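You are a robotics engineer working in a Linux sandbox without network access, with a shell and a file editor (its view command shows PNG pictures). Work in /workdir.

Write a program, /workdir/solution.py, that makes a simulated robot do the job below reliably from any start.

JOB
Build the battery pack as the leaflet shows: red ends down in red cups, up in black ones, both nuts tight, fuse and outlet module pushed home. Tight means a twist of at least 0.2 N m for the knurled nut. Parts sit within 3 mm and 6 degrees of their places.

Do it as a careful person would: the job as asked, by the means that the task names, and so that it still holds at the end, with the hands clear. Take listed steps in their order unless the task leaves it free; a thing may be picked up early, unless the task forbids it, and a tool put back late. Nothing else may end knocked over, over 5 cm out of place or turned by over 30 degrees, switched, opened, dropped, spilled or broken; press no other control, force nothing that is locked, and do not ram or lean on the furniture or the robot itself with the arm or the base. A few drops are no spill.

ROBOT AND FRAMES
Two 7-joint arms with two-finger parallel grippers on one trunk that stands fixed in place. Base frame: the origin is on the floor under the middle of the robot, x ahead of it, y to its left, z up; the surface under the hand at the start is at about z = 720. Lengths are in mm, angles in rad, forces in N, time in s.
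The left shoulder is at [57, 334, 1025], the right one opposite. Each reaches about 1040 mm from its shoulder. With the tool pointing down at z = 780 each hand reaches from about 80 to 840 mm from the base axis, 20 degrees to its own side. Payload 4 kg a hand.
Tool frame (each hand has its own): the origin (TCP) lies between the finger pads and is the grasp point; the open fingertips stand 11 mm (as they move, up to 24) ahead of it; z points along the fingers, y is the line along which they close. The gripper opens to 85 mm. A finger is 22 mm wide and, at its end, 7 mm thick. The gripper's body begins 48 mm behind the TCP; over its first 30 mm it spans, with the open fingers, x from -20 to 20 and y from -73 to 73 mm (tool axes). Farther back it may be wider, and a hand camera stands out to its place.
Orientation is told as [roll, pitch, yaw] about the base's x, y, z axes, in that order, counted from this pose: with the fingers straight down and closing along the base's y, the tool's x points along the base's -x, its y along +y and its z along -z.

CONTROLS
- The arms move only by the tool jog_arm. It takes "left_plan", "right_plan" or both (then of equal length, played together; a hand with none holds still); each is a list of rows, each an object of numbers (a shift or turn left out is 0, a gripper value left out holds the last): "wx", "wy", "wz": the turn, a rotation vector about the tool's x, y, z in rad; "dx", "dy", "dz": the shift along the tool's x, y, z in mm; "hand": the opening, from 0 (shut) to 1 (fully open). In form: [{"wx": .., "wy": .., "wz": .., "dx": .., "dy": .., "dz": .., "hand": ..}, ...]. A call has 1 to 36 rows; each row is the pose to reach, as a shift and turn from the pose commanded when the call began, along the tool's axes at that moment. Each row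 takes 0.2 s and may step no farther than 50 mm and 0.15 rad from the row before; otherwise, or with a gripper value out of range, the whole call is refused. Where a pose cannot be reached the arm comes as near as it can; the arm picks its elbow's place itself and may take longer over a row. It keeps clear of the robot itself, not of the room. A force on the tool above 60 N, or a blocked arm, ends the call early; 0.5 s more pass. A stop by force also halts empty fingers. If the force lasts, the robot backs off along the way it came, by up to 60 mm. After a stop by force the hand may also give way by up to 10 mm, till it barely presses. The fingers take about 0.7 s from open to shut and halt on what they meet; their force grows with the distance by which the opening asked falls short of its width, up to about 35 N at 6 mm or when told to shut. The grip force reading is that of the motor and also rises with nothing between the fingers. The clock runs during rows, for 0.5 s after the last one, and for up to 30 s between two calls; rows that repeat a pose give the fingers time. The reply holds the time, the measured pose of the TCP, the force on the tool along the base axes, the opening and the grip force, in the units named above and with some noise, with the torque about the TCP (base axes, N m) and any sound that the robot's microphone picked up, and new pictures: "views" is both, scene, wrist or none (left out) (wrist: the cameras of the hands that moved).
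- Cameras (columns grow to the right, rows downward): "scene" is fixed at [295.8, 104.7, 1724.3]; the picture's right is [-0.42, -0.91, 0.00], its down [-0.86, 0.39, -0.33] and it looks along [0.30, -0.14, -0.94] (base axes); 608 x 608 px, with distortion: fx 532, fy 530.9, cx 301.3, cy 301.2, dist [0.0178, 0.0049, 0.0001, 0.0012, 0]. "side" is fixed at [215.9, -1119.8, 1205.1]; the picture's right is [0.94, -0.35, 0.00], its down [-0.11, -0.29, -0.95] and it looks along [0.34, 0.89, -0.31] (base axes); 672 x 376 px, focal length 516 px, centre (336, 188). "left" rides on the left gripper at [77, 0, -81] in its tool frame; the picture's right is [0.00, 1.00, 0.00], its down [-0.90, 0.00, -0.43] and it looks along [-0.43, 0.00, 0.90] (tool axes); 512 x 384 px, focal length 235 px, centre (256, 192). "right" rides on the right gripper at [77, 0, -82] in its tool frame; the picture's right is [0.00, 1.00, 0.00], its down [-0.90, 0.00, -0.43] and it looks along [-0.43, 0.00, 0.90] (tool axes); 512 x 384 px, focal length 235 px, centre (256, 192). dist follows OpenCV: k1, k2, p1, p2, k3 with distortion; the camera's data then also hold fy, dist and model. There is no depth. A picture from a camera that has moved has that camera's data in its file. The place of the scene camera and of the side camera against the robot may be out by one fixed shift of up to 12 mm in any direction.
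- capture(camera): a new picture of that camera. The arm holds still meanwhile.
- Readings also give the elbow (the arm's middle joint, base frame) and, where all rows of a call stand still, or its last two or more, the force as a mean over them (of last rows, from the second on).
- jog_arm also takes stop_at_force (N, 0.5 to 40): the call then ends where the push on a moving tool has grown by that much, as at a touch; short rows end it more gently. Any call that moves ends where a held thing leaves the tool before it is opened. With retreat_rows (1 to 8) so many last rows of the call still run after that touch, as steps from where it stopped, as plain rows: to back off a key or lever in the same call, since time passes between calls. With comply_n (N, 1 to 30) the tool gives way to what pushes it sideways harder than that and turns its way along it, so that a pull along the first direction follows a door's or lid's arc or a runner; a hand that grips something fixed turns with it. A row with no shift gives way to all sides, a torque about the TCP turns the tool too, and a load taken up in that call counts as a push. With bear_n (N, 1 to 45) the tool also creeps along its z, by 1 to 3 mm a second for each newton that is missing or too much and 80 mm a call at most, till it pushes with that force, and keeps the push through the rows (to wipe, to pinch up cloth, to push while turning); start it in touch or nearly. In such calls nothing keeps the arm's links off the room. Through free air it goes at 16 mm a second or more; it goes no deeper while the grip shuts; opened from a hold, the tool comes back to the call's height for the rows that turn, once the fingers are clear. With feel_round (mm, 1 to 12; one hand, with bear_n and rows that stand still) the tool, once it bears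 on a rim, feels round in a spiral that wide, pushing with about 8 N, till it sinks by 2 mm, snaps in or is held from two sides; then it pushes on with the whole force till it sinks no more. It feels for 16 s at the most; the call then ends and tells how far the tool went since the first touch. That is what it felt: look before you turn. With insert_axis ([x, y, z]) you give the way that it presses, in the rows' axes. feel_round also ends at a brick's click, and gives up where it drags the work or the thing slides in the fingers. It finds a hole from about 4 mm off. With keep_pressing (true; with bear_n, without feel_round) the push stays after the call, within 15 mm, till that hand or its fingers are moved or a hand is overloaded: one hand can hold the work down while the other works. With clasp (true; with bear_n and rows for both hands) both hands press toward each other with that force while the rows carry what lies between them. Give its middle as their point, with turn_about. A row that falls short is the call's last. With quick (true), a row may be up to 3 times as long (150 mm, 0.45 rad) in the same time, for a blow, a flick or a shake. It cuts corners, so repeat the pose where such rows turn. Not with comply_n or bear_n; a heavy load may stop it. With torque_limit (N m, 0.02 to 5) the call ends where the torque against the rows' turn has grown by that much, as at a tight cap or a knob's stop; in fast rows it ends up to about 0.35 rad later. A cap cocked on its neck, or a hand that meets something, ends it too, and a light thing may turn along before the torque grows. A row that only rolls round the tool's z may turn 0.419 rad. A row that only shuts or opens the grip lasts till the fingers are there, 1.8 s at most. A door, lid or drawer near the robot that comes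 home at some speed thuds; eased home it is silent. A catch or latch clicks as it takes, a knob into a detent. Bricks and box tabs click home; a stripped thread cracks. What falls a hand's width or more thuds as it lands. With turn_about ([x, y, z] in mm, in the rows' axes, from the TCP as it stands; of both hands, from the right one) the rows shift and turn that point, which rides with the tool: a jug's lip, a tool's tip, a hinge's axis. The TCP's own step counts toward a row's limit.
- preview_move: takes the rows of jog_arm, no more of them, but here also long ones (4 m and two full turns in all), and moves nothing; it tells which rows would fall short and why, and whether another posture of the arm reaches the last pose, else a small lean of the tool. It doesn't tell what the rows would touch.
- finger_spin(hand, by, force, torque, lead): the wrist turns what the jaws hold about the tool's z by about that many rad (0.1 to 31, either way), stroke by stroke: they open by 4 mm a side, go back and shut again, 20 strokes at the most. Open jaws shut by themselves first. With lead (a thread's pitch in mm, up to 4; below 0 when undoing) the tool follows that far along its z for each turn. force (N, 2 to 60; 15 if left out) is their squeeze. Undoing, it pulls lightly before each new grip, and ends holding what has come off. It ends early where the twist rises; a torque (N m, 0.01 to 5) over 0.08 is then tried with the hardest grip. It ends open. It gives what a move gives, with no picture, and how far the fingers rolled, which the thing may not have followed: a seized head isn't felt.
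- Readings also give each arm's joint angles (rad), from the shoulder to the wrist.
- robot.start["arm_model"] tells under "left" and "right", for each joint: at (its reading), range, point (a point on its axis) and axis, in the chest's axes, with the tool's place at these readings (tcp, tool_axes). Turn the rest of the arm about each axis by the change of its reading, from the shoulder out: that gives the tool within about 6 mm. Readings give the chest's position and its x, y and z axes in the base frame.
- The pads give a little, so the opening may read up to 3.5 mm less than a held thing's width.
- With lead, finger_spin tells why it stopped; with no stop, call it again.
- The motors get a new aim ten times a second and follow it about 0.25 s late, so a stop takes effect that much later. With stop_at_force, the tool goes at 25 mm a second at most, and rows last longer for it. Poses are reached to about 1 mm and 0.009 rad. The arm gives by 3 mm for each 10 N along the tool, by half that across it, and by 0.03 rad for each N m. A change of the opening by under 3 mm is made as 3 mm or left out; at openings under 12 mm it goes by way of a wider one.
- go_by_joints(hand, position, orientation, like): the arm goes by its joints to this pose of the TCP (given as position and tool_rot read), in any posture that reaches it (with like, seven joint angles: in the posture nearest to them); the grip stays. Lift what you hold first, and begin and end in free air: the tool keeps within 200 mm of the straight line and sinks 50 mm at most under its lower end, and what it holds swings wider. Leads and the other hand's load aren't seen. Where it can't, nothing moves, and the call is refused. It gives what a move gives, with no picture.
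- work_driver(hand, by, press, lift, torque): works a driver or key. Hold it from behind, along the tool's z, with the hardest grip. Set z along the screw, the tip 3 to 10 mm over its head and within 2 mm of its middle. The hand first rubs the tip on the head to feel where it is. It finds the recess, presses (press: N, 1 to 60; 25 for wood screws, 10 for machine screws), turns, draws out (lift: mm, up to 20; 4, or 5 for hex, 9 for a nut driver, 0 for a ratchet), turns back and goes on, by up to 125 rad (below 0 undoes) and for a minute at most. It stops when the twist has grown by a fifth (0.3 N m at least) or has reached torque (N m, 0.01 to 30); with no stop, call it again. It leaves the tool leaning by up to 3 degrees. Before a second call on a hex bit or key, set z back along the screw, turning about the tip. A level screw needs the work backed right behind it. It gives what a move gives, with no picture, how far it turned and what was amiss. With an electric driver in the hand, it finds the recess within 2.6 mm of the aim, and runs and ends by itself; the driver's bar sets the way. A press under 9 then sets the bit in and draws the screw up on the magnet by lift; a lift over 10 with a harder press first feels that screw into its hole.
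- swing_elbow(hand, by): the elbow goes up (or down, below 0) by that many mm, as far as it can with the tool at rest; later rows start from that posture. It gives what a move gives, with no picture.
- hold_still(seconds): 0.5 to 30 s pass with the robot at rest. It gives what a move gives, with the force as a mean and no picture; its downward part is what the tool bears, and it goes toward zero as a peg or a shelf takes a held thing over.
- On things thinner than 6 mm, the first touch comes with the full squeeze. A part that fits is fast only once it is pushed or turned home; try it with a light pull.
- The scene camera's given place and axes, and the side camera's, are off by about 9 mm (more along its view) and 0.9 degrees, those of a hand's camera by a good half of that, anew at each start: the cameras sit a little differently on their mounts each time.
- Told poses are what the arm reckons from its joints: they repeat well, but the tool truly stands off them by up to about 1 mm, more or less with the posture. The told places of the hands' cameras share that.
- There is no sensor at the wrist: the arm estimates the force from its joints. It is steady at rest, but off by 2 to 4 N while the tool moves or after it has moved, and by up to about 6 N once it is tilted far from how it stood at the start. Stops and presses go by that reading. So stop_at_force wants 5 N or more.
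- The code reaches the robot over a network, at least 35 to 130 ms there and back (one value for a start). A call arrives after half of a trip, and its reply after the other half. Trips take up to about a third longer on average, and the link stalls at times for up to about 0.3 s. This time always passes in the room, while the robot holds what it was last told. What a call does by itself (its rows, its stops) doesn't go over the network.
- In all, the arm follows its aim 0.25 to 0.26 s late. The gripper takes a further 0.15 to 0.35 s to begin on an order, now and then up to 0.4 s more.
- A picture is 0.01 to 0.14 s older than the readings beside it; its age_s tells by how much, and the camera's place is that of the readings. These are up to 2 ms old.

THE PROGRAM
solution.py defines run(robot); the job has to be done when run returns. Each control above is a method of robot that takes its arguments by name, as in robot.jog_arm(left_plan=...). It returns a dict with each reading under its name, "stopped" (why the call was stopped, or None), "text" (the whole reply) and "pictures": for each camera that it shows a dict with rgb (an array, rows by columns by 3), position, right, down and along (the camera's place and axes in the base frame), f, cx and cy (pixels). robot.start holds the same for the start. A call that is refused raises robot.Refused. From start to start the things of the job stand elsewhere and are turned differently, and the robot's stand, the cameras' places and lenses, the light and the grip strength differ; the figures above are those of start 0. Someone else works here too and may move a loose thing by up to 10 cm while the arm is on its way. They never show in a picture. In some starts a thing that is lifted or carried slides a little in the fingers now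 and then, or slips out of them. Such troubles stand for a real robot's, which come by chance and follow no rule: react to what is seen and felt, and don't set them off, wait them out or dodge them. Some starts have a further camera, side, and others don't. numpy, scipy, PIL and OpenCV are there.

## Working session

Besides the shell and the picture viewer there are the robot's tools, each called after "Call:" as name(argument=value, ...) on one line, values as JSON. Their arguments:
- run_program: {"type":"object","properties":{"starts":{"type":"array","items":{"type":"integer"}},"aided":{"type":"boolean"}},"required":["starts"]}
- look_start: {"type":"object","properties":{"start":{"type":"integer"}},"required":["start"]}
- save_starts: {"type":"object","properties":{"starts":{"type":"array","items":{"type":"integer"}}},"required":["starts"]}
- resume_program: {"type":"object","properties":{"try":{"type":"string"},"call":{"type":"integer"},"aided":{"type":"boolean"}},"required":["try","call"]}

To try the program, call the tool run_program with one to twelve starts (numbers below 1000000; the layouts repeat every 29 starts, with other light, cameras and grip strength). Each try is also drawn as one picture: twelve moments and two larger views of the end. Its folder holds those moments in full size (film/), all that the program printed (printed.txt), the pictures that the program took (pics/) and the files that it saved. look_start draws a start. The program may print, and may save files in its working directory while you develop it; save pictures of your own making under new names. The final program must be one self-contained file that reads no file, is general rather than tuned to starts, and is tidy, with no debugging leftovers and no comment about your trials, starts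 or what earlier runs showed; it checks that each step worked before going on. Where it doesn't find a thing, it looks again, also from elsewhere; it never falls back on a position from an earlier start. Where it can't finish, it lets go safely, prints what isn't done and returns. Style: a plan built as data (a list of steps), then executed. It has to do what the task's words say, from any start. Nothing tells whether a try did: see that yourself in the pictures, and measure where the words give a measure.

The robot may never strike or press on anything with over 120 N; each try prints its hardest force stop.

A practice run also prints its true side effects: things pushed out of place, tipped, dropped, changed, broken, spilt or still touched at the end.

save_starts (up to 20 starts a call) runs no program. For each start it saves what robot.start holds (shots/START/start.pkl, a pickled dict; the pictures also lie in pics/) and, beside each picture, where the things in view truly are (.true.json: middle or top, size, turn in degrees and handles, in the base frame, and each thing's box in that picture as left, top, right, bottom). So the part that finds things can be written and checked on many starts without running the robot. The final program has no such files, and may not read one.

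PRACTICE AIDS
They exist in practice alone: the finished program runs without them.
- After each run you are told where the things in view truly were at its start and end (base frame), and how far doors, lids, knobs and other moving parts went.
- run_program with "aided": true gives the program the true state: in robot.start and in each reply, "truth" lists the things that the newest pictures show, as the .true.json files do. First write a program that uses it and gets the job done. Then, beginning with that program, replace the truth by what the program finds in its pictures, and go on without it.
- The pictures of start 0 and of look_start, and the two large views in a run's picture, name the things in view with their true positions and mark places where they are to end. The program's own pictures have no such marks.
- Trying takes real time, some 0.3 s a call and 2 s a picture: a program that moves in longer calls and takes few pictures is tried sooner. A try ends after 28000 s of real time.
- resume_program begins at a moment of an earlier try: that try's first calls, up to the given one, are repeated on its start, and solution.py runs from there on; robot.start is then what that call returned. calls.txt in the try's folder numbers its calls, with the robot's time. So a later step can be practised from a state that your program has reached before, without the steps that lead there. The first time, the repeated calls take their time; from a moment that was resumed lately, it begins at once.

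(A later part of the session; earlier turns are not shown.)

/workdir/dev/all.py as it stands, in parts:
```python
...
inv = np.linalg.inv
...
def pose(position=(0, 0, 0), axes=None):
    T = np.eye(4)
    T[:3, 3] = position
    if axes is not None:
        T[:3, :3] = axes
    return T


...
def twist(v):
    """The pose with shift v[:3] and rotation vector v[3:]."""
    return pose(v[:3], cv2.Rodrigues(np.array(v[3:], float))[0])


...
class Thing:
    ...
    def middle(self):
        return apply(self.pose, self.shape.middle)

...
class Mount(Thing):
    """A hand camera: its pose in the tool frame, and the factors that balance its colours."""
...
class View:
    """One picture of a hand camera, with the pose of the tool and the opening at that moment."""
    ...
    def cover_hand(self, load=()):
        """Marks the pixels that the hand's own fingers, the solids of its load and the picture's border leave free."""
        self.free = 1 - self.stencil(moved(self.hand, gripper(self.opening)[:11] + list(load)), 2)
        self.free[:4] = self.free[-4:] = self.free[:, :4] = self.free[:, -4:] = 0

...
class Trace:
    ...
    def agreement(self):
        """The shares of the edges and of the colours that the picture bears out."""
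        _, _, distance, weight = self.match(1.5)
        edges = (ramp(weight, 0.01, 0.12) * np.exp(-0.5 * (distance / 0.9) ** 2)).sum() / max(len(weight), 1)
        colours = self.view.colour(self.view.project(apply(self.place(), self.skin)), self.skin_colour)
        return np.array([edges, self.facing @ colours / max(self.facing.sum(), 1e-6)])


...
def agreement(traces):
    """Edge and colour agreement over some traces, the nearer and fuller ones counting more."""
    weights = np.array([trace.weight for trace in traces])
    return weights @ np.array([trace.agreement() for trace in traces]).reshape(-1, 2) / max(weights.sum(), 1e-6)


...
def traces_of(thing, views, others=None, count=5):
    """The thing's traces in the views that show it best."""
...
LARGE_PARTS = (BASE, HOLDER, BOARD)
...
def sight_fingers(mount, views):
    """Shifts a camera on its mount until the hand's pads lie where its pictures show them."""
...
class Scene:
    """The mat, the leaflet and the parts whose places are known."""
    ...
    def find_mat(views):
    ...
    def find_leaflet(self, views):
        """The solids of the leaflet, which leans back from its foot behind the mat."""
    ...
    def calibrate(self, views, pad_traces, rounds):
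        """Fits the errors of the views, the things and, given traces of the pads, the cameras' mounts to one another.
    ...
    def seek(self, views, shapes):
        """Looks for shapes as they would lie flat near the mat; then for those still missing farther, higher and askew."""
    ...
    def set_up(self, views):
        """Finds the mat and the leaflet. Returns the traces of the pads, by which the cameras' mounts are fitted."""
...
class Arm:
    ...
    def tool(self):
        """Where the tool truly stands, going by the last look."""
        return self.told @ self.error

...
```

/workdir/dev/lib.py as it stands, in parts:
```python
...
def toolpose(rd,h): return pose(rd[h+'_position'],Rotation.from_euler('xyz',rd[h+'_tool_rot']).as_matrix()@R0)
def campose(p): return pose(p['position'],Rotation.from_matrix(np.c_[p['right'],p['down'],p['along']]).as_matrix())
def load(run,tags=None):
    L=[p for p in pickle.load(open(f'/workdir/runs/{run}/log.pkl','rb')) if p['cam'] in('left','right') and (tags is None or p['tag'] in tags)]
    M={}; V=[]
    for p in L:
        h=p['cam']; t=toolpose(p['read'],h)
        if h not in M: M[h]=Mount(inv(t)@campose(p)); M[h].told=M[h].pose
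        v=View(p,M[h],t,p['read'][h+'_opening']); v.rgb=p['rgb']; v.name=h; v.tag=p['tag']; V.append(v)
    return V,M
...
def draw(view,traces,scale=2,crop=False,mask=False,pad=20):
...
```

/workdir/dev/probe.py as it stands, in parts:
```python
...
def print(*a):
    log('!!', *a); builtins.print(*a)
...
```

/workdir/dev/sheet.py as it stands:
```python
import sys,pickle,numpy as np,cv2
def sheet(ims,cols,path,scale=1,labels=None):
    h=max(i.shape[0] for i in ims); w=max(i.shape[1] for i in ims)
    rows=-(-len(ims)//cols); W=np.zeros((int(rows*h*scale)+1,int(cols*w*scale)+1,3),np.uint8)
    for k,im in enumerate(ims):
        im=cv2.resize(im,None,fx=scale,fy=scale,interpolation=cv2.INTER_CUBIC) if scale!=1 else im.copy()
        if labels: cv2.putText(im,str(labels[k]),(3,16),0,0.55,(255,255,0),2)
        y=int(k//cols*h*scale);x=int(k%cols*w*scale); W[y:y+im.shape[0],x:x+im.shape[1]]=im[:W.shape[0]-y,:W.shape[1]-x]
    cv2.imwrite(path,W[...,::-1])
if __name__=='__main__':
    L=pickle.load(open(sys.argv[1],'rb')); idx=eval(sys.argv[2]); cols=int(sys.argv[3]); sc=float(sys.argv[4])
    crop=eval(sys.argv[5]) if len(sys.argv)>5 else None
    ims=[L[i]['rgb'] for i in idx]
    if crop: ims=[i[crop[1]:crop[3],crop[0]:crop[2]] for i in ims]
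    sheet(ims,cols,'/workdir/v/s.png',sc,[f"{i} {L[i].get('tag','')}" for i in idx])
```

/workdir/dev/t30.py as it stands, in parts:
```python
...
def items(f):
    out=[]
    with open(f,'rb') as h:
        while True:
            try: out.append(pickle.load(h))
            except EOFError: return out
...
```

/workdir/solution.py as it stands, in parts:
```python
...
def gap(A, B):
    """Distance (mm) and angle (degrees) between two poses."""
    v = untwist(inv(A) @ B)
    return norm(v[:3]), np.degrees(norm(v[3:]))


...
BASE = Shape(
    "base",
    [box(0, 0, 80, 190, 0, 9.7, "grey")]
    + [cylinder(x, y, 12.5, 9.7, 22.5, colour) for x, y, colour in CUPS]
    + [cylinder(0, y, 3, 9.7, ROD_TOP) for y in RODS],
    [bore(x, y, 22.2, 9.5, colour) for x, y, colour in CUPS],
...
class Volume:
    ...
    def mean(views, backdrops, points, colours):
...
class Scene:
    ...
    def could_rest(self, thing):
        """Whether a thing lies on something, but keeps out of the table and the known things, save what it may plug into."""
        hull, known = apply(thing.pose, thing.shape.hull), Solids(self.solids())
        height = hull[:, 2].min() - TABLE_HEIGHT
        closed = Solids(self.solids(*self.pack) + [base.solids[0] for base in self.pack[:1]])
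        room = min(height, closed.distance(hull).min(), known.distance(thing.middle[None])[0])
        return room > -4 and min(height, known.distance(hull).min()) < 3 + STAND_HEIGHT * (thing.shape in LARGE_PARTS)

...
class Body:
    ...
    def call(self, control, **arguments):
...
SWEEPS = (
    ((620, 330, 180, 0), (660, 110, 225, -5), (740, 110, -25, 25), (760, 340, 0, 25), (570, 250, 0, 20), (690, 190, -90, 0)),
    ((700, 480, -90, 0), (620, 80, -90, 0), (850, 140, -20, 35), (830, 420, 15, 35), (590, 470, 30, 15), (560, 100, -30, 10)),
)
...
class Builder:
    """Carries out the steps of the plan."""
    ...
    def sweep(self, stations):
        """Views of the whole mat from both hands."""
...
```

View /tmp/s114.png

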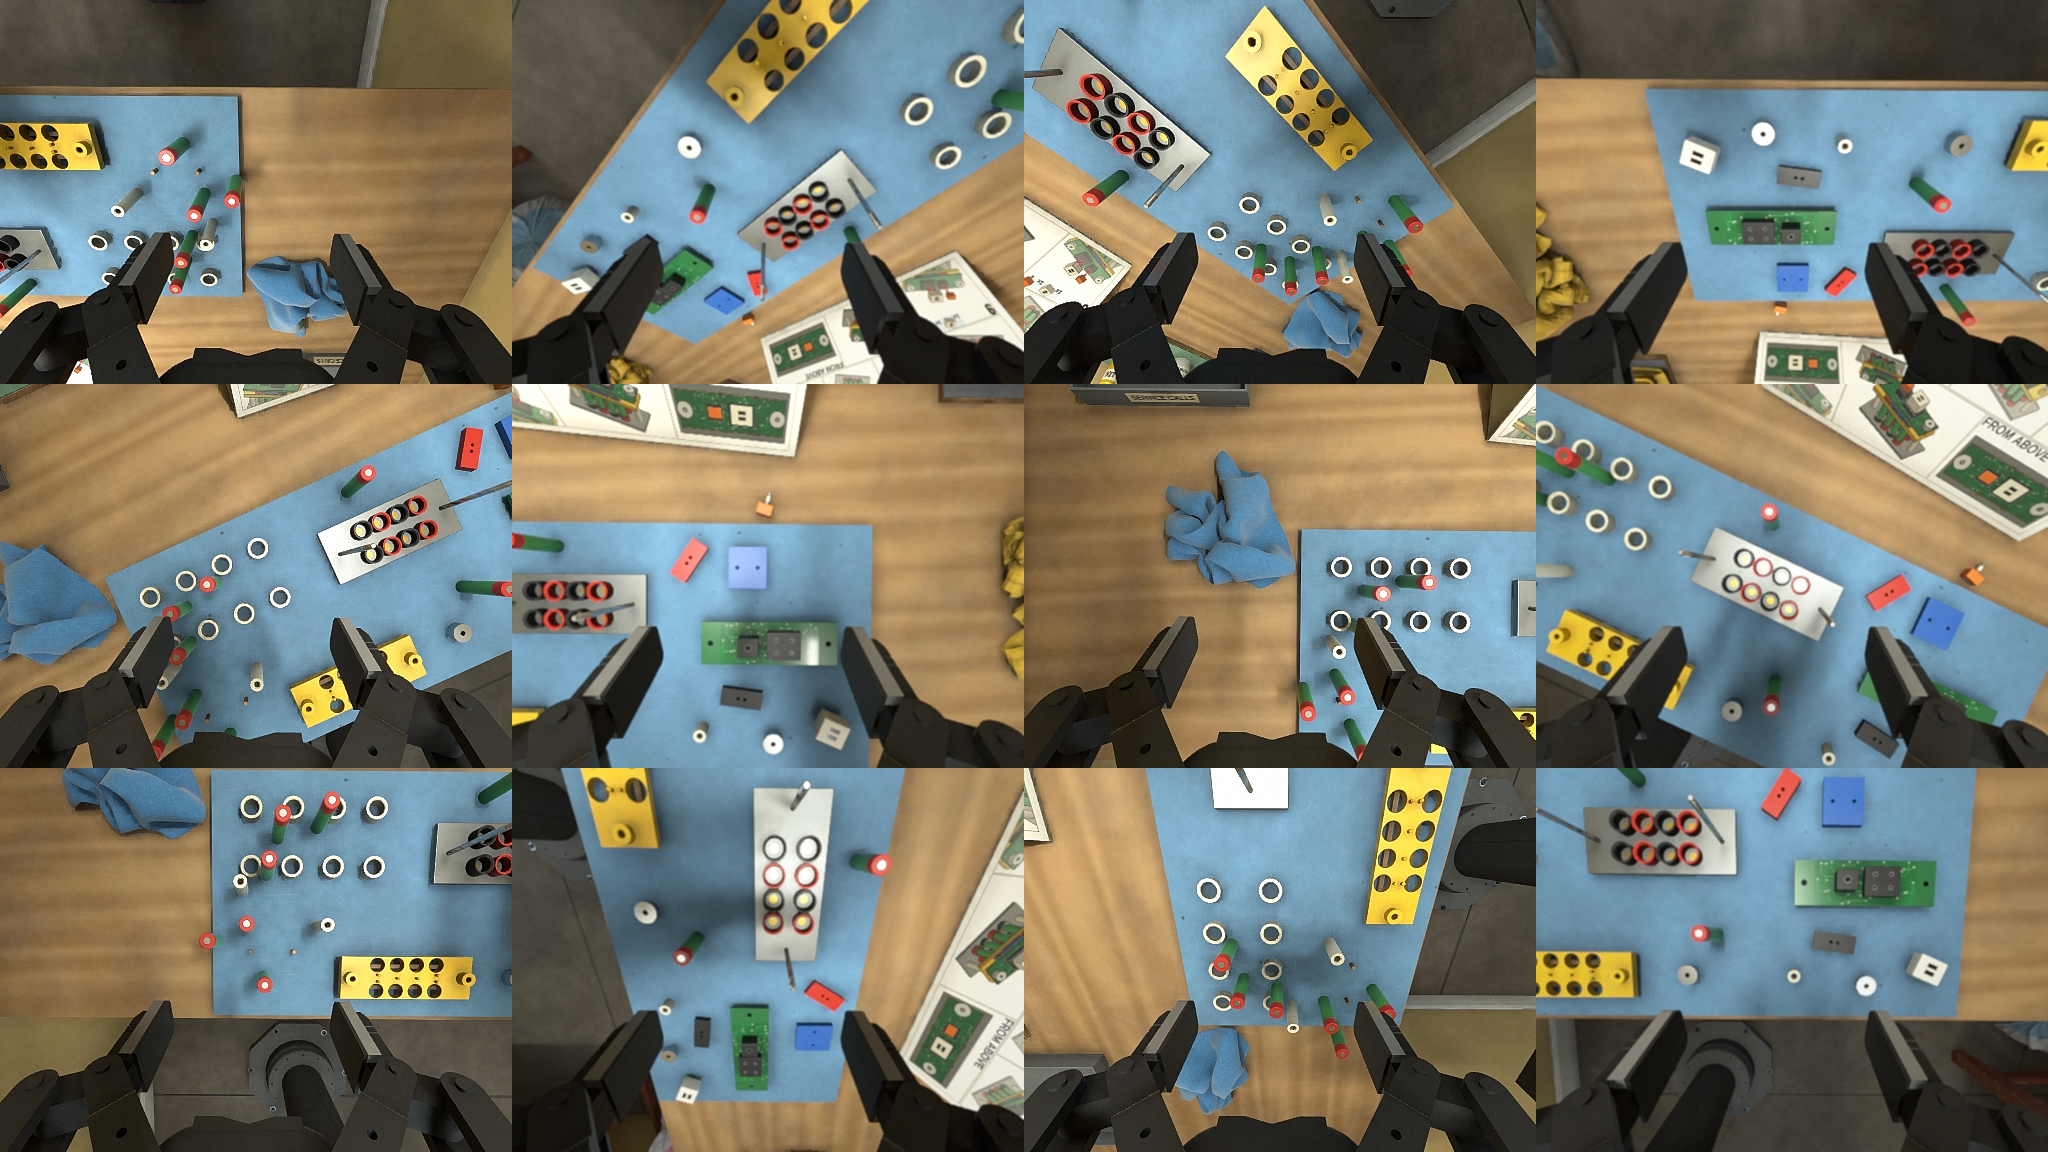

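Call:
save_starts(starts=[114])

```text
shots/114: start.pkl, pics/000_scene.true.json, pics/000_right.true.json, pics/000_left.true.json, pics/000_side.true.json
```

```bash
cd /workdir; sed -n 30,60p src/50_arms.py; cat > dev/u1.py <<'E'
from lib import *
def views_of(run,s,n=12,skip=0):
    st=pickle.load(open(f'/workdir/shots/{s}/start.pkl','rb')); M={}; V=[]
    for h in('left','right'):
        M[h]=Mount(inv(toolpose(st,h))@campose(st['pictures'][h])); M[h].told=M[h].pose
    fs=sorted(f for f in glob.glob(f'/workdir/runs/{run}_start{s}/pics/*.png') if not f.split('/')[-1].startswith('000'))[skip:skip+n]
    for f in fs:
        p=json.load(open(f[:-3]+'json')); p['rgb']=cv2.imread(f)[...,::-1].copy(); h=f[:-4].split('_')[-1]
        v=View(p,M[h],campose(p)@inv(M[h].told),85.3); v.rgb=p['rgb']; v.name=h; V.append(v)
    return V,M
def show(M):
    for h,m in M.items():
        d=inv(m.told)@m.pose; print('  ',h,d[:3,3],np.degrees(Rotation.from_matrix(d[:3,:3]).as_rotvec()))
if __name__=='__main__':
    V,M=views_of('027',114); S=Scene(); t=time.time()
    pads=[tr for m in M.values() for tr in sight_fingers(m,[v for v in V if v.mount is m])]; show(M)
    print([np.round(tr.agreement(),2) for tr in pads])
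    S.mat=S.find_mat(V); print('mat',S.mat.pose[:3,3],S.mat.pose[:2,0])
    S.calibrate(V,pads,[(5, 0.02), (5, 0.02), (4, 0.05), (3, 0.1)]); print('mat',S.mat.pose[:3,3],S.mat.pose[:2,0]); show(M)
    T=traces_of(S.mat,V,None,12); print([np.round(tr.agreement(),2) for tr in T])
    ims=[draw(v,T+pads,1) for v in V]
    cv2.imwrite('/tmp/u1.png',np.vstack([np.hstack(ims[i:i+4]) for i in (0,4,8)])[...,::-1])
    S.fixtures=S.mat.solids+S.find_leaflet(V)
    S.seek(V,list(LARGE_PARTS))
    for th in S.things: print(th.shape.name,th.middle,th.askew)
    print(time.time()-t)
E
cd dev; python u1.py
```

```text
def signed_angle(a, b, axis):
    return np.arctan2((np.cross(a, b) * axis).sum(-1), (a * b).sum(-1))


class Arm:
    """One arm: its build, its readings, the pose that it was last told, and what it holds."""

    def __init__(self, name, start):
        self.name, self.side = name, 1 if name == "left" else -1
        self.error, self.load, self.width, self.checks = np.eye(4), None, None, 0
        self.read(start)
        self.aim = self.told
        self.told_mount = inv(self.told) @ camera_pose(start["pictures"][name])
        self.mount = Mount(self.told_mount)
        model, straight, points = start["arm_model"][name], np.eye(4), []
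        for at, point, axis in zip(model["at"], model["point"], model["axis"]):
            points.append(apply(straight, point))
            straight = straight @ about(point, turn(axis, -np.degrees(at)))
        chest = pose(start["chest position"], np.transpose(start["chest axes"]))
        self.shoulder = apply(chest, np.r_[points[0][:2], points[1][2]])
        self.upper, self.fore, self.hand = np.diff([p[2] for p in points[1::2] + [apply(straight, model["tcp"])]])

    def read(self, reply):
        axes = Rotation.from_euler("xyz", reply[self.name + "_tool_rot"]).as_matrix()
        self.told = pose(reply[self.name + "_position"], axes) @ DOWN
        self.opening, self.elbow = reply[self.name + "_opening"], np.array(reply[self.name + "_elbow"])
        self.joints = np.array(reply[self.name + "_joint angles"])

    @property
    def tool(self):
   left [  2.8   -0.6  -10.57] [ 0.01 -0.06 -0.15]
   right [ 6.72 -1.63  6.65] [-0.   -0.01 -0.06]
[array([0.95, 1.  ]), array([0.95, 1.  ]), array([0.92, 0.82]), array([0.96, 0.92]), array([0.95, 0.87]), array([0.97, 1.  ]), array([0.87, 1.  ]), array([0.97, 1.  ]), array([0.95, 0.9 ]), array([0.94, 0.95]), array([0.93, 0.95]), array([0.96, 0.96])]
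mat [ 660.8  -137.93  720.  ] [ 1. -0.]
mat [ 661.13 -140.3   720.  ] [1. 0.]
   left [  2.6   -0.56 -10.14] [ 0.11 -0.13 -0.5 ]
   right [ 5.47 -2.36  7.38] [-0.3   0.5  -0.35]
[array([0.78, 0.75]), array([0.59, 0.73]), array([0.7 , 0.61]), array([0.79, 0.71]), array([0.74, 0.8 ]), array([0.85, 0.69]), array([0.68, 0.79]), array([0.76, 0.74]), array([0.78, 0.65]), array([0.76, 0.68]), array([0.58, 0.65]), array([0.76, 0.7 ])]
holder [550.77 -10.89 750.37] True
board [ 670.88 -399.11  752.65] True
base [ 720.54 -140.34  783.77] True
18.30146026611328
```

View /tmp/u1.png

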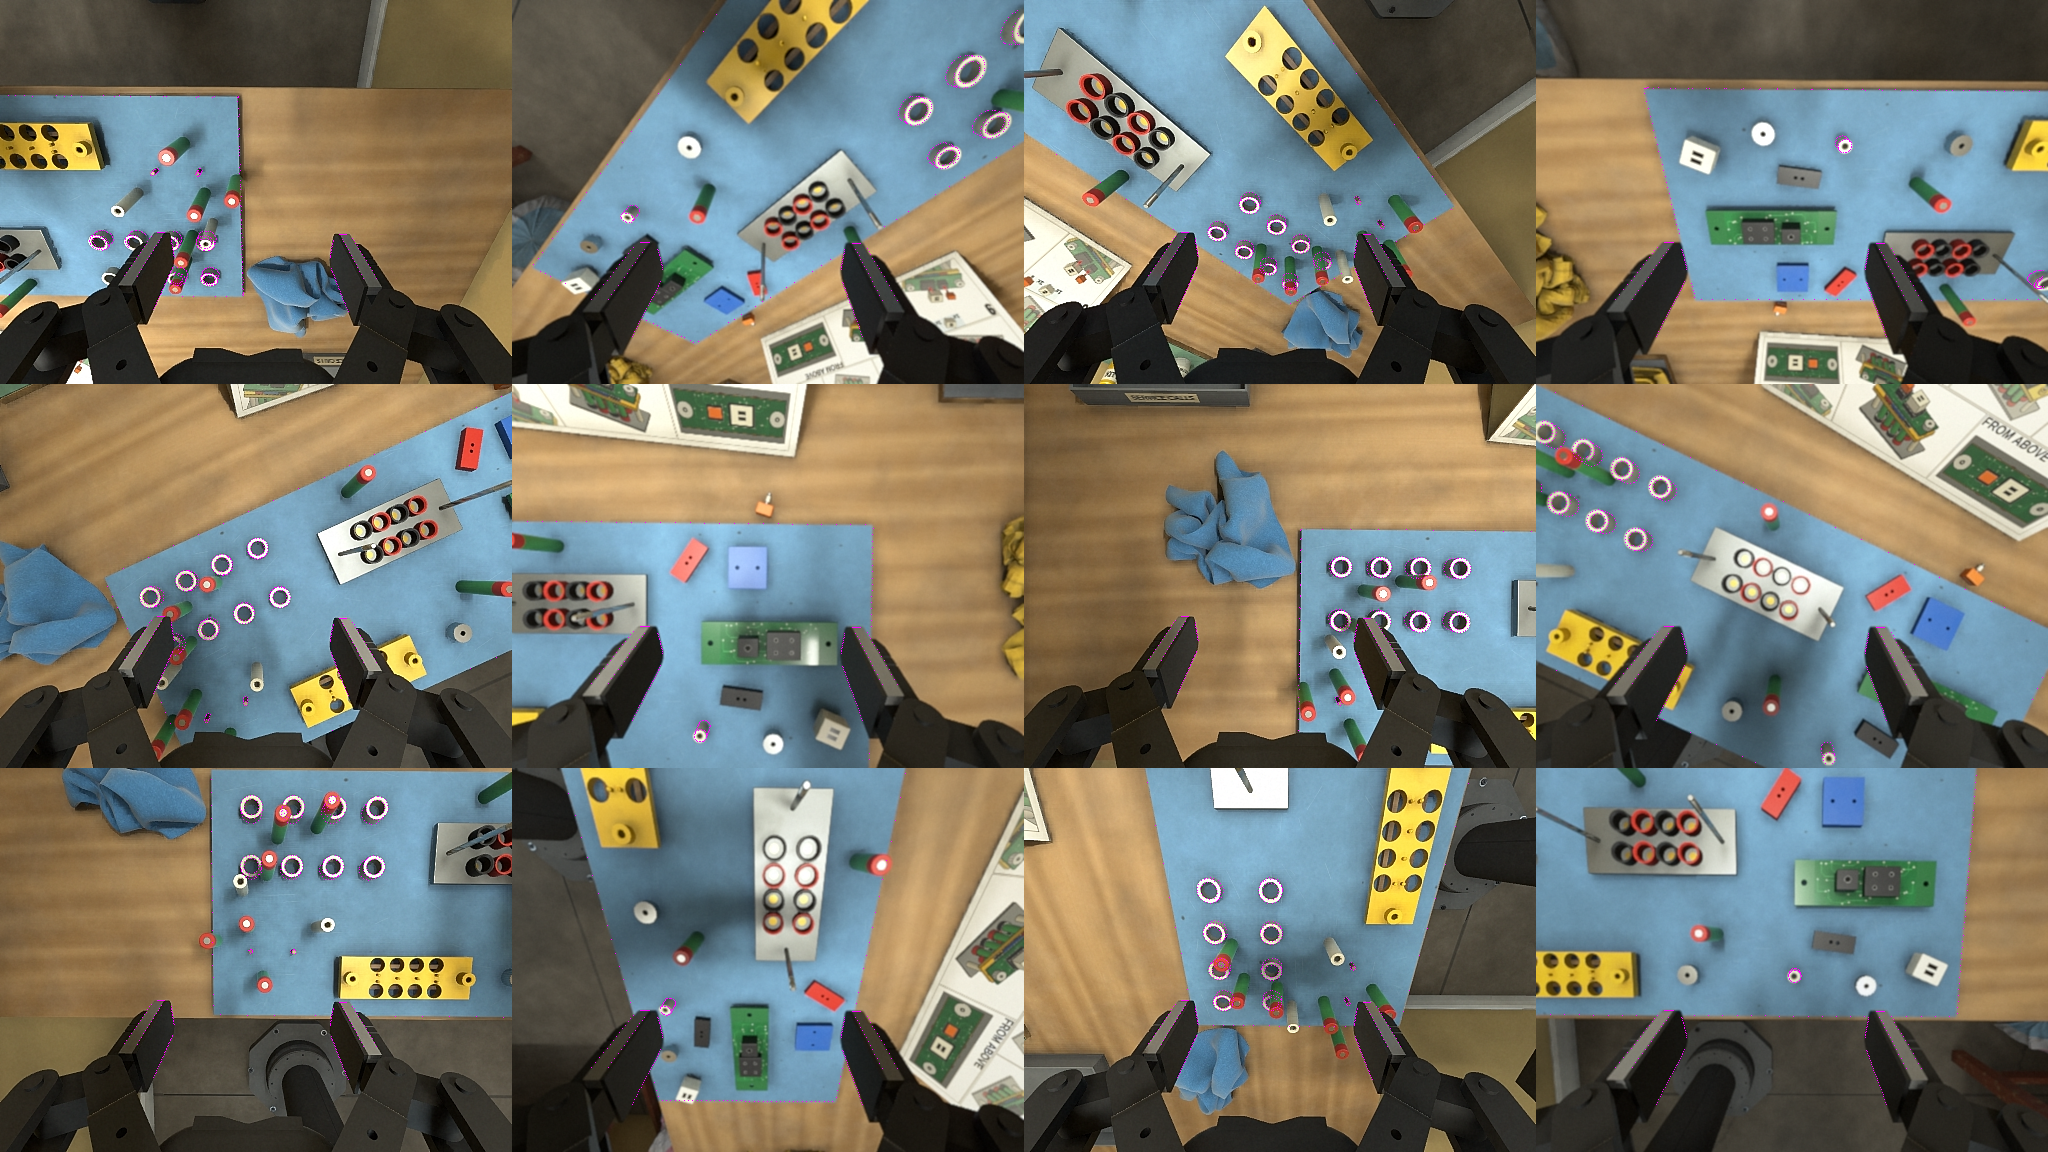

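```bash
cd /workdir; sed -n 20,115p runs/027_start114/calls.txt | tr '\n' ';'; echo; cat > dev/u2.py <<'E'
from lib import *
fs=sorted(f for f in glob.glob('/workdir/runs/027_start114/pics/*.json') if not f.split('/')[-1].startswith('000'))
for i,f in enumerate(fs[:100]):
    p=json.load(open(f))
    if i%12<2: print(i,f.split('/')[-1],np.array(p['position'])+330*np.array(p['along']))
E
cd dev; python u2.py
cat > u3.py <<'E'
from u1 import *
import multiprocessing as mp
def job(k):
    V,M=views_of('027',114); rng=np.random.default_rng(k)
    for v in V:
        v.tool=v.tool@twist(np.r_[rng.normal(size=3)*0.05,rng.normal(size=3)*0.0004]); v.opening=85.3+rng.normal()*0.1; v.cover_hand()
    S=Scene(); pads=S.set_up(V)
    out=[k,S.mat and S.mat.pose[:3,3].round(1),[(inv(m.told)@m.pose)[:3,3].round(1) for m in M.values()]]
    if S.mat:
        S.seek(V,list(LARGE_PARTS)); out+=[(th.shape.name,th.middle.round()) for th in S.things]
    return out
with mp.Pool(8) as P:
    for o in P.map(job,range(8)): print(o)
E
nproc; OMP_NUM_THREADS=1 OPENBLAS_NUM_THREADS=1 timeout 100 python u3.py
```

```text
20 19.0 s preview_move;21 20.9 s jog_arm;22 21.0 s capture;23 21.2 s capture;24 21.5 s preview_move;25 24.0 s jog_arm;26 24.2 s capture;27 24.4 s capture;28 54.5 s preview_move;29 56.8 s jog_arm;30 58.1 s swing_elbow;31 58.2 s capture;32 58.5 s capture;33 58.8 s preview_move;34 61.1 s jog_arm;35 61.4 s capture;36 61.6 s capture;37 61.8 s preview_move;38 64.1 s jog_arm;39 65.2 s jog_arm;40 65.4 s capture;41 65.6 s capture;42 65.8 s preview_move;43 68.1 s jog_arm;44 68.3 s capture;45 68.5 s capture;46 68.7 s preview_move;47 70.9 s jog_arm;48 71.1 s capture;49 71.3 s capture;50 71.5 s preview_move;51 74.1 s jog_arm;52 74.2 s capture;53 74.5 s capture;54 104.6 s preview_move;55 108.7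 s jog_arm;56 111.1 s swing_elbow;57 111.3 s capture;58 111.5 s capture;59 111.7 s preview_move;60 116.6 s jog_arm;61 119.0 s jog_arm;62 119.2 s capture;63 119.4 s capture;64 119.6 s preview_move;65 123.1 s jog_arm;66 123.3 s capture;67 123.5 s capture;68 123.8 s preview_move;69 125.2 s jog_arm;70 125.3 s capture;71 125.5 s capture;72 125.8 s preview_move;73 127.7 s jog_arm;74 127.8 s capture;75 128.0 s capture;76 128.4 s preview_move;77 130.9 s jog_arm;78 131.0 s capture;79 131.2 s capture;80 161.4 s preview_move;81 163.8 s jog_arm;82 165.1 s swing_elbow;83 165.2 s capture;84 165.5 s capture;85 165.7 s preview_move;86 167.9 s jog_arm;87 168.1 s capture;88 168.3 s capture;89 168.5 s preview_move;90 171.1 s jog_arm;91 172.7 s jog_arm;92 172.9 s capture;93 173.0 s capture;94 173.3 s preview_move;95 174.8 s jog_arm;96 174.9 s capture;97 175.1 s capture;98 175.3 s preview_move;99 176.9 s jog_arm;100 177.1 s capture;101 177.3 s capture;102 177.6 s preview_move;103 180.4 s jog_arm;104 180.5 s capture;105 180.7 s capture;106 210.9 s preview_move;107 214.3 s jog_arm;108 216.0 s swing_elbow;109 216.2 s capture;110 216.4 s capture;111 216.6 s preview_move;112 221.0 s jog_arm;113 223.6 s jog_arm;114 223.8 s capture;115 223.9 s capture;
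0 006_left.json [619.37 280.37 732.28]
1 007_right.json [ 659.47 -159.1   732.  ]
12 036_left.json [699.64 337.3  731.94]
13 037_right.json [ 619.14 -219.66  731.97]
24 067_left.json [619.38 224.31 731.65]
25 068_right.json [ 661.32 -216.61  731.5 ]
36 096_left.json [700.53 373.29 731.94]
37 097_right.json [ 619.11 -185.42  731.87]
48 125_left.json [619.5  156.12 731.61]
49 126_right.json [ 658.08 -285.67  731.81]
60 154_left.json [700.89 303.6  732.07]
61 155_right.json [ 619.2  -255.36  732.1 ]
72 183_left.json [618.77 187.3  731.41]
73 184_right.json [ 659.53 -250.6   733.33]
84 211_left.json [700.99 337.57 731.78]
85 212_right.json [ 619.26 -219.33  731.77]
96 239_left.json [619.17 225.   731.61]
97 240_right.json [ 658.57 -216.41  731.97]
2
[0, array([ 661.1, -140.3,  720. ]), [array([  2.6,  -0.6, -10.2]), array([ 5.5, -2.4,  7.5])], ('holder', array([551., -11., 751.])), ('board', array([ 671., -399.,  753.])), ('base', array([ 720., -140.,  784.]))]
[1, array([ 661.2, -140.2,  720. ]), [array([  2.6,  -0.6, -10.1]), array([ 5.5, -2.3,  7.5])], ('holder', array([551., -11., 750.])), ('board', array([ 671., -399.,  753.])), ('base', array([ 721., -140.,  784.]))]
[2, array([ 661.2, -140.2,  720. ]), [array([  2.5,  -0.6, -10. ]), array([ 5.5, -2.4,  7.4])], ('holder', array([551., -11., 750.])), ('board', array([ 671., -399.,  753.])), ('base', array([ 721., -140.,  784.]))]
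[3, array([ 661.1, -140.3,  720. ]), [array([  2.6,  -0.6, -10.2]), array([ 5.4, -2.4,  7.4])], ('holder', array([551., -11., 750.])), ('board', array([ 671., -399.,  753.])), ('base', array([ 721., -140.,  784.]))]
[4, array([ 661.2, -140.3,  720. ]), [array([  2.6,  -0.6, -10.1]), array([ 5.5, -2.4,  7.4])], ('holder', array([551., -11., 750.])), ('board', array([ 671., -399.,  753.])), ('base', array([ 720., -140.,  784.]))]
[5, array([ 661.1, -140.3,  720. ]), [array([  2.6,  -0.6, -10. ]), array([ 5.5, -2.3,  7.4])], ('holder', array([551., -11., 750.])), ('board', array([ 671., -399.,  753.])), ('base', array([ 721., -140.,  784.]))]
[6, array([ 661.2, -140.3,  720. ]), [array([  2.5,  -0.6, -10.1]), array([ 5.5, -2.3,  7.4])], ('holder', array([551., -11., 750.])), ('board', array([ 671., -399.,  753.])), ('base', array([ 721., -140.,  784.]))]
[7, array([ 661.1, -140.3,  720. ]), [array([  2.6,  -0.5, -10.1]), array([ 5.5, -2.4,  7.5])], ('holder', array([551., -11., 750.])), ('board', array([ 671., -399.,  753.])), ('base', array([ 721., -140.,  784.]))]
```

```bash
cd /workdir; for h in left right; do cat runs/027_start114/pics/000_$h.json; echo; cat shots/114/pics/000_$h.json; echo; done; diff runs/027_start114/solution.py solution.py && echo samecode; grep -n "def camera_pose" -A4 src/*.py; grep -n "^FULL_OPENING\|^BASE\b" -A6 src/*.py | head -40; cat > dev/u4.py <<'E'
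from u1 import *
import lib
V,M=views_of('027',114); S=Scene(); pads=S.set_up(V)
of=lib.fit
def fit2(thing,views,others,flat):
    r=of(thing,views,others,flat)
    if thing.shape is BASE: print('   fit',thing.middle.round(),thing.pose[:3,0].round(2),thing.pose[:3,2].round(2),'score',round(r,3),'ev',round(thing.evidence),'rest',S.could_rest(thing),len(traces_of(thing,views,others,4)))
    return r
lib.fit=fit2
S.seek(V,list(LARGE_PARTS))
for th in S.things: print(th.shape.name,th.middle,th.askew)
E
cd dev; python u4.py
```

```text
{"position": [446.1, 149.3, 1105.9], "right": [0.0018, 1.0, 0.0003], "down": [0.9024, -0.0017, 0.4308], "along": [0.4308, -0.0004, -0.9024], "f": 235.1, "cx": 256.0, "cy": 192.0, "age_s": 0.033}
{"position": [446.1, 149.3, 1105.9], "right": [0.0018, 1.0, 0.0003], "down": [0.9024, -0.0017, 0.4308], "along": [0.4308, -0.0004, -0.9024], "f": 235.1, "cx": 256.0, "cy": 192.0, "age_s": 0.033}
{"position": [413.2, -233.8, 1126.0], "right": [0.0028, 1.0, 0.0], "down": [0.9011, -0.0025, 0.4336], "along": [0.4336, -0.0011, -0.9011], "f": 235.1, "cx": 256.0, "cy": 192.0, "age_s": 0.042}
{"position": [413.2, -233.8, 1126.0], "right": [0.0028, 1.0, 0.0], "down": [0.9011, -0.0025, 0.4336], "along": [0.4336, -0.0011, -0.9011], "f": 235.1, "cx": 256.0, "cy": 192.0, "age_s": 0.042}
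samecode
src/50_arms.py:26:def camera_pose(picture):
src/50_arms.py-27-    axes = np.c_[picture["right"], picture["down"], picture["along"]]
src/50_arms.py-28-    return pose(picture["position"], Rotation.from_matrix(axes).as_matrix())
src/50_arms.py-29-
src/50_arms.py-30-
src/20_shapes.py:89:BASE = Shape(
src/20_shapes.py-90-    "base",
src/20_shapes.py-91-    [box(0, 0, 80, 190, 0, 9.7, "grey")]
src/20_shapes.py-92-    + [cylinder(x, y, 12.5, 9.7, 22.5, colour) for x, y, colour in CUPS]
src/20_shapes.py-93-    + [cylinder(0, y, 3, 9.7, ROD_TOP) for y in RODS],
src/20_shapes.py-94-    [bore(x, y, 22.2, 9.5, colour) for x, y, colour in CUPS],
src/20_shapes.py-95-    fold=1, step=5,
--
src/50_arms.py:8:FULL_OPENING = 85.0
src/50_arms.py-9-REACH = 729.0
src/50_arms.py-10-ROW_SHIFT, ROW_TURN = 65.0, 13.0
src/50_arms.py-11-# The arm does not see the room, and tilting the hand drives the elbow outward: it is raised again after each leg.
src/50_arms.py-12-LEG_TILT, MOST_SPLAY, LEFTMOST_WRIST = 30.0, 60.0, 550.0
src/50_arms.py-13-CRUISE = TABLE_HEIGHT + MAT_THICKNESS + CELL.high[2] + 14
src/50_arms.py-14-HAND_BALLS = np.array([[0, 0, 5, 30], [0, 0, -50, 70], [0, 0, -120, 60], [80, 0, -120, 50], [0, 0, -210, 55], [0, 0, -300, 55]])
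   fit [ 721. -140.  784.] [ 1. -0. -0.] [0. 0. 1.] score 0.562 ev 652 rest True 4
   fit [ 721. -167.  784.] [-1.    0.    0.01] [0.01 0.01 1.  ] score 0.302 ev 184 rest True 4
   fit [ 721. -140.  784.] [ 1. -0. -0.] [0. 0. 1.] score 0.563 ev 654 rest True 4
   fit [ 721. -167.  784.] [-1.    0.    0.01] [0.01 0.   1.  ] score 0.305 ev 188 rest True 4
   fit [ 720. -140.  688.] [ 1.  0. -0.] [-0.  0. -1.] score 0.677 ev 313 rest False 4
   fit [ 720. -140.  688.] [-1. -0.  0.] [-0.  0. -1.] score 0.678 ev 314 rest False 4
   fit [ 721. -140.  783.] [-1.  0.  0.] [0. 0. 1.] score 0.282 ev 147 rest True 4
   fit [ 721. -140.  784.] [ 1. -0.  0.] [-0.  0.  1.] score 0.562 ev 651 rest True 4
   fit [ 721. -167.  784.] [-1.    0.    0.01] [ 0.01 -0.    1.  ] score 0.305 ev 190 rest True 4
   fit [ 721. -141.  783.] [-1.  0.  0.] [0. 0. 1.] score 0.28 ev 145 rest True 4
   fit [ 720. -140.  688.] [ 1.  0. -0.] [-0.  0. -1.] score 0.679 ev 315 rest False 4
   fit [ 720. -140.  688.] [-1. -0.  0.] [-0.  0. -1.] score 0.68 ev 316 rest False 4
   fit [ 720. -194.  783.] [1.   0.   0.01] [-0.01 -0.03  1.  ] score 0.191 ev -17 rest False 4
   fit [ 690. -198.  782.] [-0.06 -1.   -0.03] [ 0.05 -0.03  1.  ] score 0.06 ev -252 rest False 4
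   fit [ 721. -194.  783.] [1. 0. 0.] [-0.   -0.03  1.  ] score 0.192 ev -14 rest True 4
   fit [ 690. -199.  782.] [-0.06 -1.   -0.05] [ 0.05 -0.05  1.  ] score 0.061 ev -250 rest False 4
   fit [ 719. -184.  688.] [ 1.    0.   -0.04] [-0.04  0.01 -1.  ] score 0.338 ev 100 rest False 4
   fit [ 719. -184.  688.] [-1.   -0.    0.04] [-0.04  0.01 -1.  ] score 0.346 ev 108 rest False 4
   fit [ 721. -184.  782.] [-1.   -0.01  0.01] [ 0.01 -0.05  1.  ] score 0.097 ev -186 rest False 4
   fit [ 692. -200.  782.] [-0.03 -1.   -0.09] [ 0.08 -0.09  0.99] score 0.064 ev -244 rest False 4
   fit [ 719. -184.  688.] [ 1.    0.   -0.04] [-0.04  0.01 -1.  ] score 0.355 ev 118 rest False 4
   fit [ 718. -184.  688.] [-1.   -0.    0.05] [-0.05 -0.01 -1.  ] score 0.339 ev 107 rest False 4
   fit [ 720. -169.  783.] [-1.   -0.   -0.01] [-0.01 -0.06  1.  ] score 0.297 ev 175 rest False 4
   fit [ 721. -194.  784.] [ 1.    0.   -0.01] [ 0.01 -0.02  1.  ] score 0.199 ev -2 rest True 4
   fit [ 721. -140.  784.] [ 1. -0. -0.] [0. 0. 1.] score 0.563 ev 653 rest True 4
holder [550.77 -10.89 750.37] True
board [ 670.88 -399.11  752.65] True
base [ 720.54 -140.34  783.77] True
```

```bash
cd /workdir; python - <<'E'
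import pickle,numpy as np,cv2
st=pickle.load(open('shots/114/start.pkl','rb'))
print(st['left_opening'],st['right_opening'],st['left_tool_rot'],st['right_tool_rot'])
for h in('left','right'):
    a=st['pictures'][h]['rgb']; b=cv2.imread(f'runs/027_start114/pics/000_{h}.png')[...,::-1]; print(a.dtype,np.abs(a.astype(int)-b).mean(), {k:v for k,v in st['pictures'][h].items() if k!='rgb'})
E
cat > dev/diag.py <<'E'


def run(robot):
    import pickle
    builder = Builder(robot)
    log = []
    look = builder.body.look
    def logged(arm):
        picture = builder.body.call("capture", camera=arm.name)["pictures"][arm.name]
        log.append((picture, arm.name, arm.told, arm.opening, arm.told_mount))
        return View(picture, arm.mount, arm.told, arm.opening)
    builder.body.look = logged
    views = builder.sweep(SWEEPS[0])
    pickle.dump(log, open("sweep.pkl", "wb"))
    print([(round(v.opening, 1)) for v in views])
E
cp solution.py dev/bak/solution_027.py; cat dev/bak/solution_027.py dev/diag.py > solution.py
```

```text
85.0 85.0 [0.0, 0.0, -0.002] [0.0, -0.004, -0.002]
uint8 0.009752061631944444 {'position': array([ 446.1,  149.3, 1105.9]), 'right': array([1.8e-03, 1.0e+00, 3.0e-04]), 'down': array([ 0.9024, -0.0017,  0.4308]), 'along': array([ 4.308e-01, -4.000e-04, -9.024e-01]), 'f': 235.1, 'cx': 256.0, 'cy': 192.0, 'age_s': 0.033}
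uint8 0.002987331814236111 {'position': array([ 413.2, -233.8, 1126. ]), 'right': array([0.0028, 1.    , 0.    ]), 'down': array([ 0.9011, -0.0025,  0.4336]), 'along': array([ 0.4336, -0.0011, -0.9011]), 'f': 235.1, 'cx': 256.0, 'cy': 192.0, 'age_s': 0.042}
```

Call:
run_program(starts=[114], aided=true)

```text
start 114: the program ran to its end; ended at 25 s after 27 calls; force stops 0; side effects: none; picture: runs/029_start114/film.png
truly, at the start (base frame, mm): lithium cell middle [548.0, 187.0, 764.0], turned 134.0 degrees; lithium cell middle [620.0, 209.0, 764.0], turned 71.0 degrees; lithium cell middle [756.0, 115.0, 764.0], turned -35.0 degrees; lithium cell middle [797.0, -112.0, 764.0], turned 49.0 degrees; lithium cell middle [742.0, 169.0, 764.0], turned 108.0 degrees; lithium cell middle [693.0, 183.0, 764.0], turned -177.0 degrees; lithium cell middle [600.0, 255.0, 764.0], turned 18.0 degrees; lithium cell middle [604.0, -206.0, 764.0], turned 18.0 degrees; spacer sleeve middle [620.0, 112.0, 760.0], turned 100.0 degrees; spacer sleeve middle [670.0, 217.0, 760.0], turned -61.0 degrees; cell holder middle [550.0, -10.0, 750.0], turned -90.0 degrees; red link middle [779.0, -292.0, 737.0], turned 57.0 degrees; blue link middle [770.0, -370.0, 737.0], turned -90.0 degrees; black link middle [594.0, -363.0, 737.0], turned -8.0 degrees; protection board middle [670.0, -400.0, 752.0], turned -90.0 degrees; knurled nut middle [550.0, -170.0, 739.0], turned -90.0 degrees
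truly, at the end (base frame, mm): lithium cell middle [548.0, 187.0, 764.0], turned 134.0 degrees; lithium cell middle [620.0, 209.0, 764.0], turned 71.0 degrees; lithium cell middle [756.0, 115.0, 764.0], turned -35.0 degrees; lithium cell middle [797.0, -112.0, 764.0], turned 49.0 degrees; lithium cell middle [742.0, 169.0, 764.0], turned 108.0 degrees; lithium cell middle [693.0, 183.0, 764.0], turned -177.0 degrees; lithium cell middle [600.0, 255.0, 764.0], turned 18.0 degrees; lithium cell middle [604.0, -206.0, 764.0], turned 18.0 degrees; spacer sleeve middle [620.0, 112.0, 760.0], turned 100.0 degrees; spacer sleeve middle [670.0, 217.0, 760.0], turned -61.0 degrees; cell holder middle [550.0, -10.0, 750.0], turned -90.0 degrees; red link middle [779.0, -292.0, 737.0], turned 57.0 degrees; blue link middle [770.0, -370.0, 737.0], turned -90.0 degrees; black link middle [594.0, -363.0, 737.0], turned -8.0 degrees; protection board middle [670.0, -400.0, 752.0], turned -90.0 degrees; knurled nut middle [550.0, -170.0, 739.0], turned -90.0 degrees
[85.0, 85.0, 85.0, 85.0, 85.0, 85.0, 85.0, 85.0, 85.0, 85.0, 85.0, 85.0]
```

```bash
cd /workdir; cp dev/bak/solution_027.py solution.py; ls runs/028*; cat > dev/u5.py <<'E'
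from u1 import *
import lib
def live(run):
    L=pickle.load(open(f'/workdir/runs/{run}/sweep.pkl','rb')); M={}; V=[]
    for p,h,t,o,tm in L:
        if h not in M: M[h]=Mount(tm); M[h].told=tm
        v=View(p,M[h],t,o); v.rgb=p['rgb']; V.append(v)
    return V,M
if __name__=='__main__':
    V,M=live('028_start114'); S=Scene(); pads=S.set_up(V); show(M); print(S.mat.pose[:3,3],len(S.fixtures))
    W,_=views_of('027',114)
    for v,w in zip(V,W): print(np.round(gap(v.tool,w.tool),2),v.opening,np.abs(v.rgb.astype(int)-w.rgb).mean().round(2))
    of=lib.fit
    def fit2(thing,views,others,flat):
        r=of(thing,views,others,flat)
        if thing.shape is BASE and r>0.25: print('   fit',thing.middle.round(),thing.pose[:3,0].round(2),thing.pose[:3,2].round(2),'score',round(r,3),'ev',round(thing.evidence),'rest',S.could_rest(thing),len(traces_of(thing,views,others,4)))
        return r
    lib.fit=fit2
    S.seek(V,list(LARGE_PARTS))
    for th in S.things: print(th.shape.name,th.middle,th.askew)
E
cd dev; timeout 100 python u5.py
```

```text
ls: cannot access 'runs/028*': No such file or directory
Traceback (most recent call last):
  File "/workdir/dev/u5.py", line 10, in <module>
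    V,M=live('028_start114'); S=Scene(); pads=S.set_up(V); show(M); print(S.mat.pose[:3,3],len(S.fixtures))
        ~~~~^^^^^^^^^^^^^^^^
  File "/workdir/dev/u5.py", line 4, in live
    L=pickle.load(open(f'/workdir/runs/{run}/sweep.pkl','rb')); M={}; V=[]
                  ~~~~^^^^^^^^^^^^^^^^^^^^^^^^^^^^^^^^^^^^^^^
FileNotFoundError: [Errno 2] No such file or directory: '/workdir/runs/028_start114/sweep.pkl'
```

```bash
cd /workdir/dev; sed -i s/028_start114/029_start114/ u5.py; timeout 100 python u5.py
```

```text
   left [ 2.46 -0.06 -9.97] [ 0.33 -0.05 -0.47]
   right [ 5.48 -2.08  7.57] [-0.16  0.4  -0.48]
[ 660.86 -140.13  720.  ] 42
[0.23 0.04] 85.0 0.09
[0.51 0.1 ] 85.0 0.01
[1.17 0.19] 85.0 3.15
[0.73 0.51] 85.0 4.01
[1.7 0.2] 85.0 2.71
[2.7  0.27] 85.0 3.99
[1.48 0.55] 85.0 6.11
[1.87 0.4 ] 85.0 5.86
[1.78 0.41] 85.0 4.26
[2.34 0.37] 85.0 2.85
[0.95 0.36] 85.0 4.02
[2.68 0.19] 85.0 1.25
   fit [ 721. -140.  782.] [1. 0. 0.] [-0.  0.  1.] score 0.646 ev 803 rest True 4
   fit [ 720. -167.  782.] [-1. -0. -0.] [-0. -0.  1.] score 0.337 ev 247 rest True 4
   fit [ 721. -140.  782.] [ 1.  0. -0.] [0. 0. 1.] score 0.643 ev 798 rest True 4
   fit [ 720. -167.  782.] [-1. -0. -0.] [-0. -0.  1.] score 0.342 ev 256 rest True 4
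   fit [ 720. -141.  686.] [ 1.  0. -0.] [-0.  0. -1.] score 0.791 ev 385 rest False 4
   fit [ 720. -141.  686.] [-1. -0.  0.] [-0.  0. -1.] score 0.788 ev 384 rest False 4
   fit [ 721. -140.  781.] [-1. -0. -0.] [-0.  0.  1.] score 0.33 ev 234 rest True 4
   fit [ 721. -140.  782.] [1. 0. 0.] [-0.  0.  1.] score 0.644 ev 798 rest True 4
   fit [ 721. -167.  782.] [-1. -0. -0.] [-0.  0.  1.] score 0.343 ev 257 rest True 4
   fit [ 721. -140.  781.] [-1. -0. -0.] [-0.  0.  1.] score 0.33 ev 234 rest True 4
   fit [ 720. -141.  686.] [ 1.  0. -0.] [-0.  0. -1.] score 0.785 ev 381 rest False 4
   fit [ 720. -141.  686.] [-1. -0.  0.] [-0.  0. -1.] score 0.785 ev 381 rest False 4
   fit [ 721. -185.  687.] [ 1.  0. -0.] [-0.    0.01 -1.  ] score 0.368 ev 103 rest False 4
   fit [ 721. -184.  686.] [-1. -0. -0.] [ 0.    0.01 -1.  ] score 0.37 ev 103 rest False 4
   fit [ 721. -185.  687.] [1. 0. 0.] [ 0.    0.01 -1.  ] score 0.369 ev 102 rest False 4
   fit [ 721. -183.  686.] [-1. -0.  0.] [-0.  0. -1.] score 0.378 ev 107 rest False 4
   fit [ 721. -170.  782.] [-1.   -0.01  0.01] [ 0.01 -0.06  1.  ] score 0.333 ev 240 rest False 4
   fit [ 721. -140.  782.] [1. 0. 0.] [-0.  0.  1.] score 0.643 ev 798 rest True 4
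holder [550.18 -10.44 750.96] True
board [ 671.12 -400.48  751.32] True
base [ 720.6  -140.26  782.06] True
```

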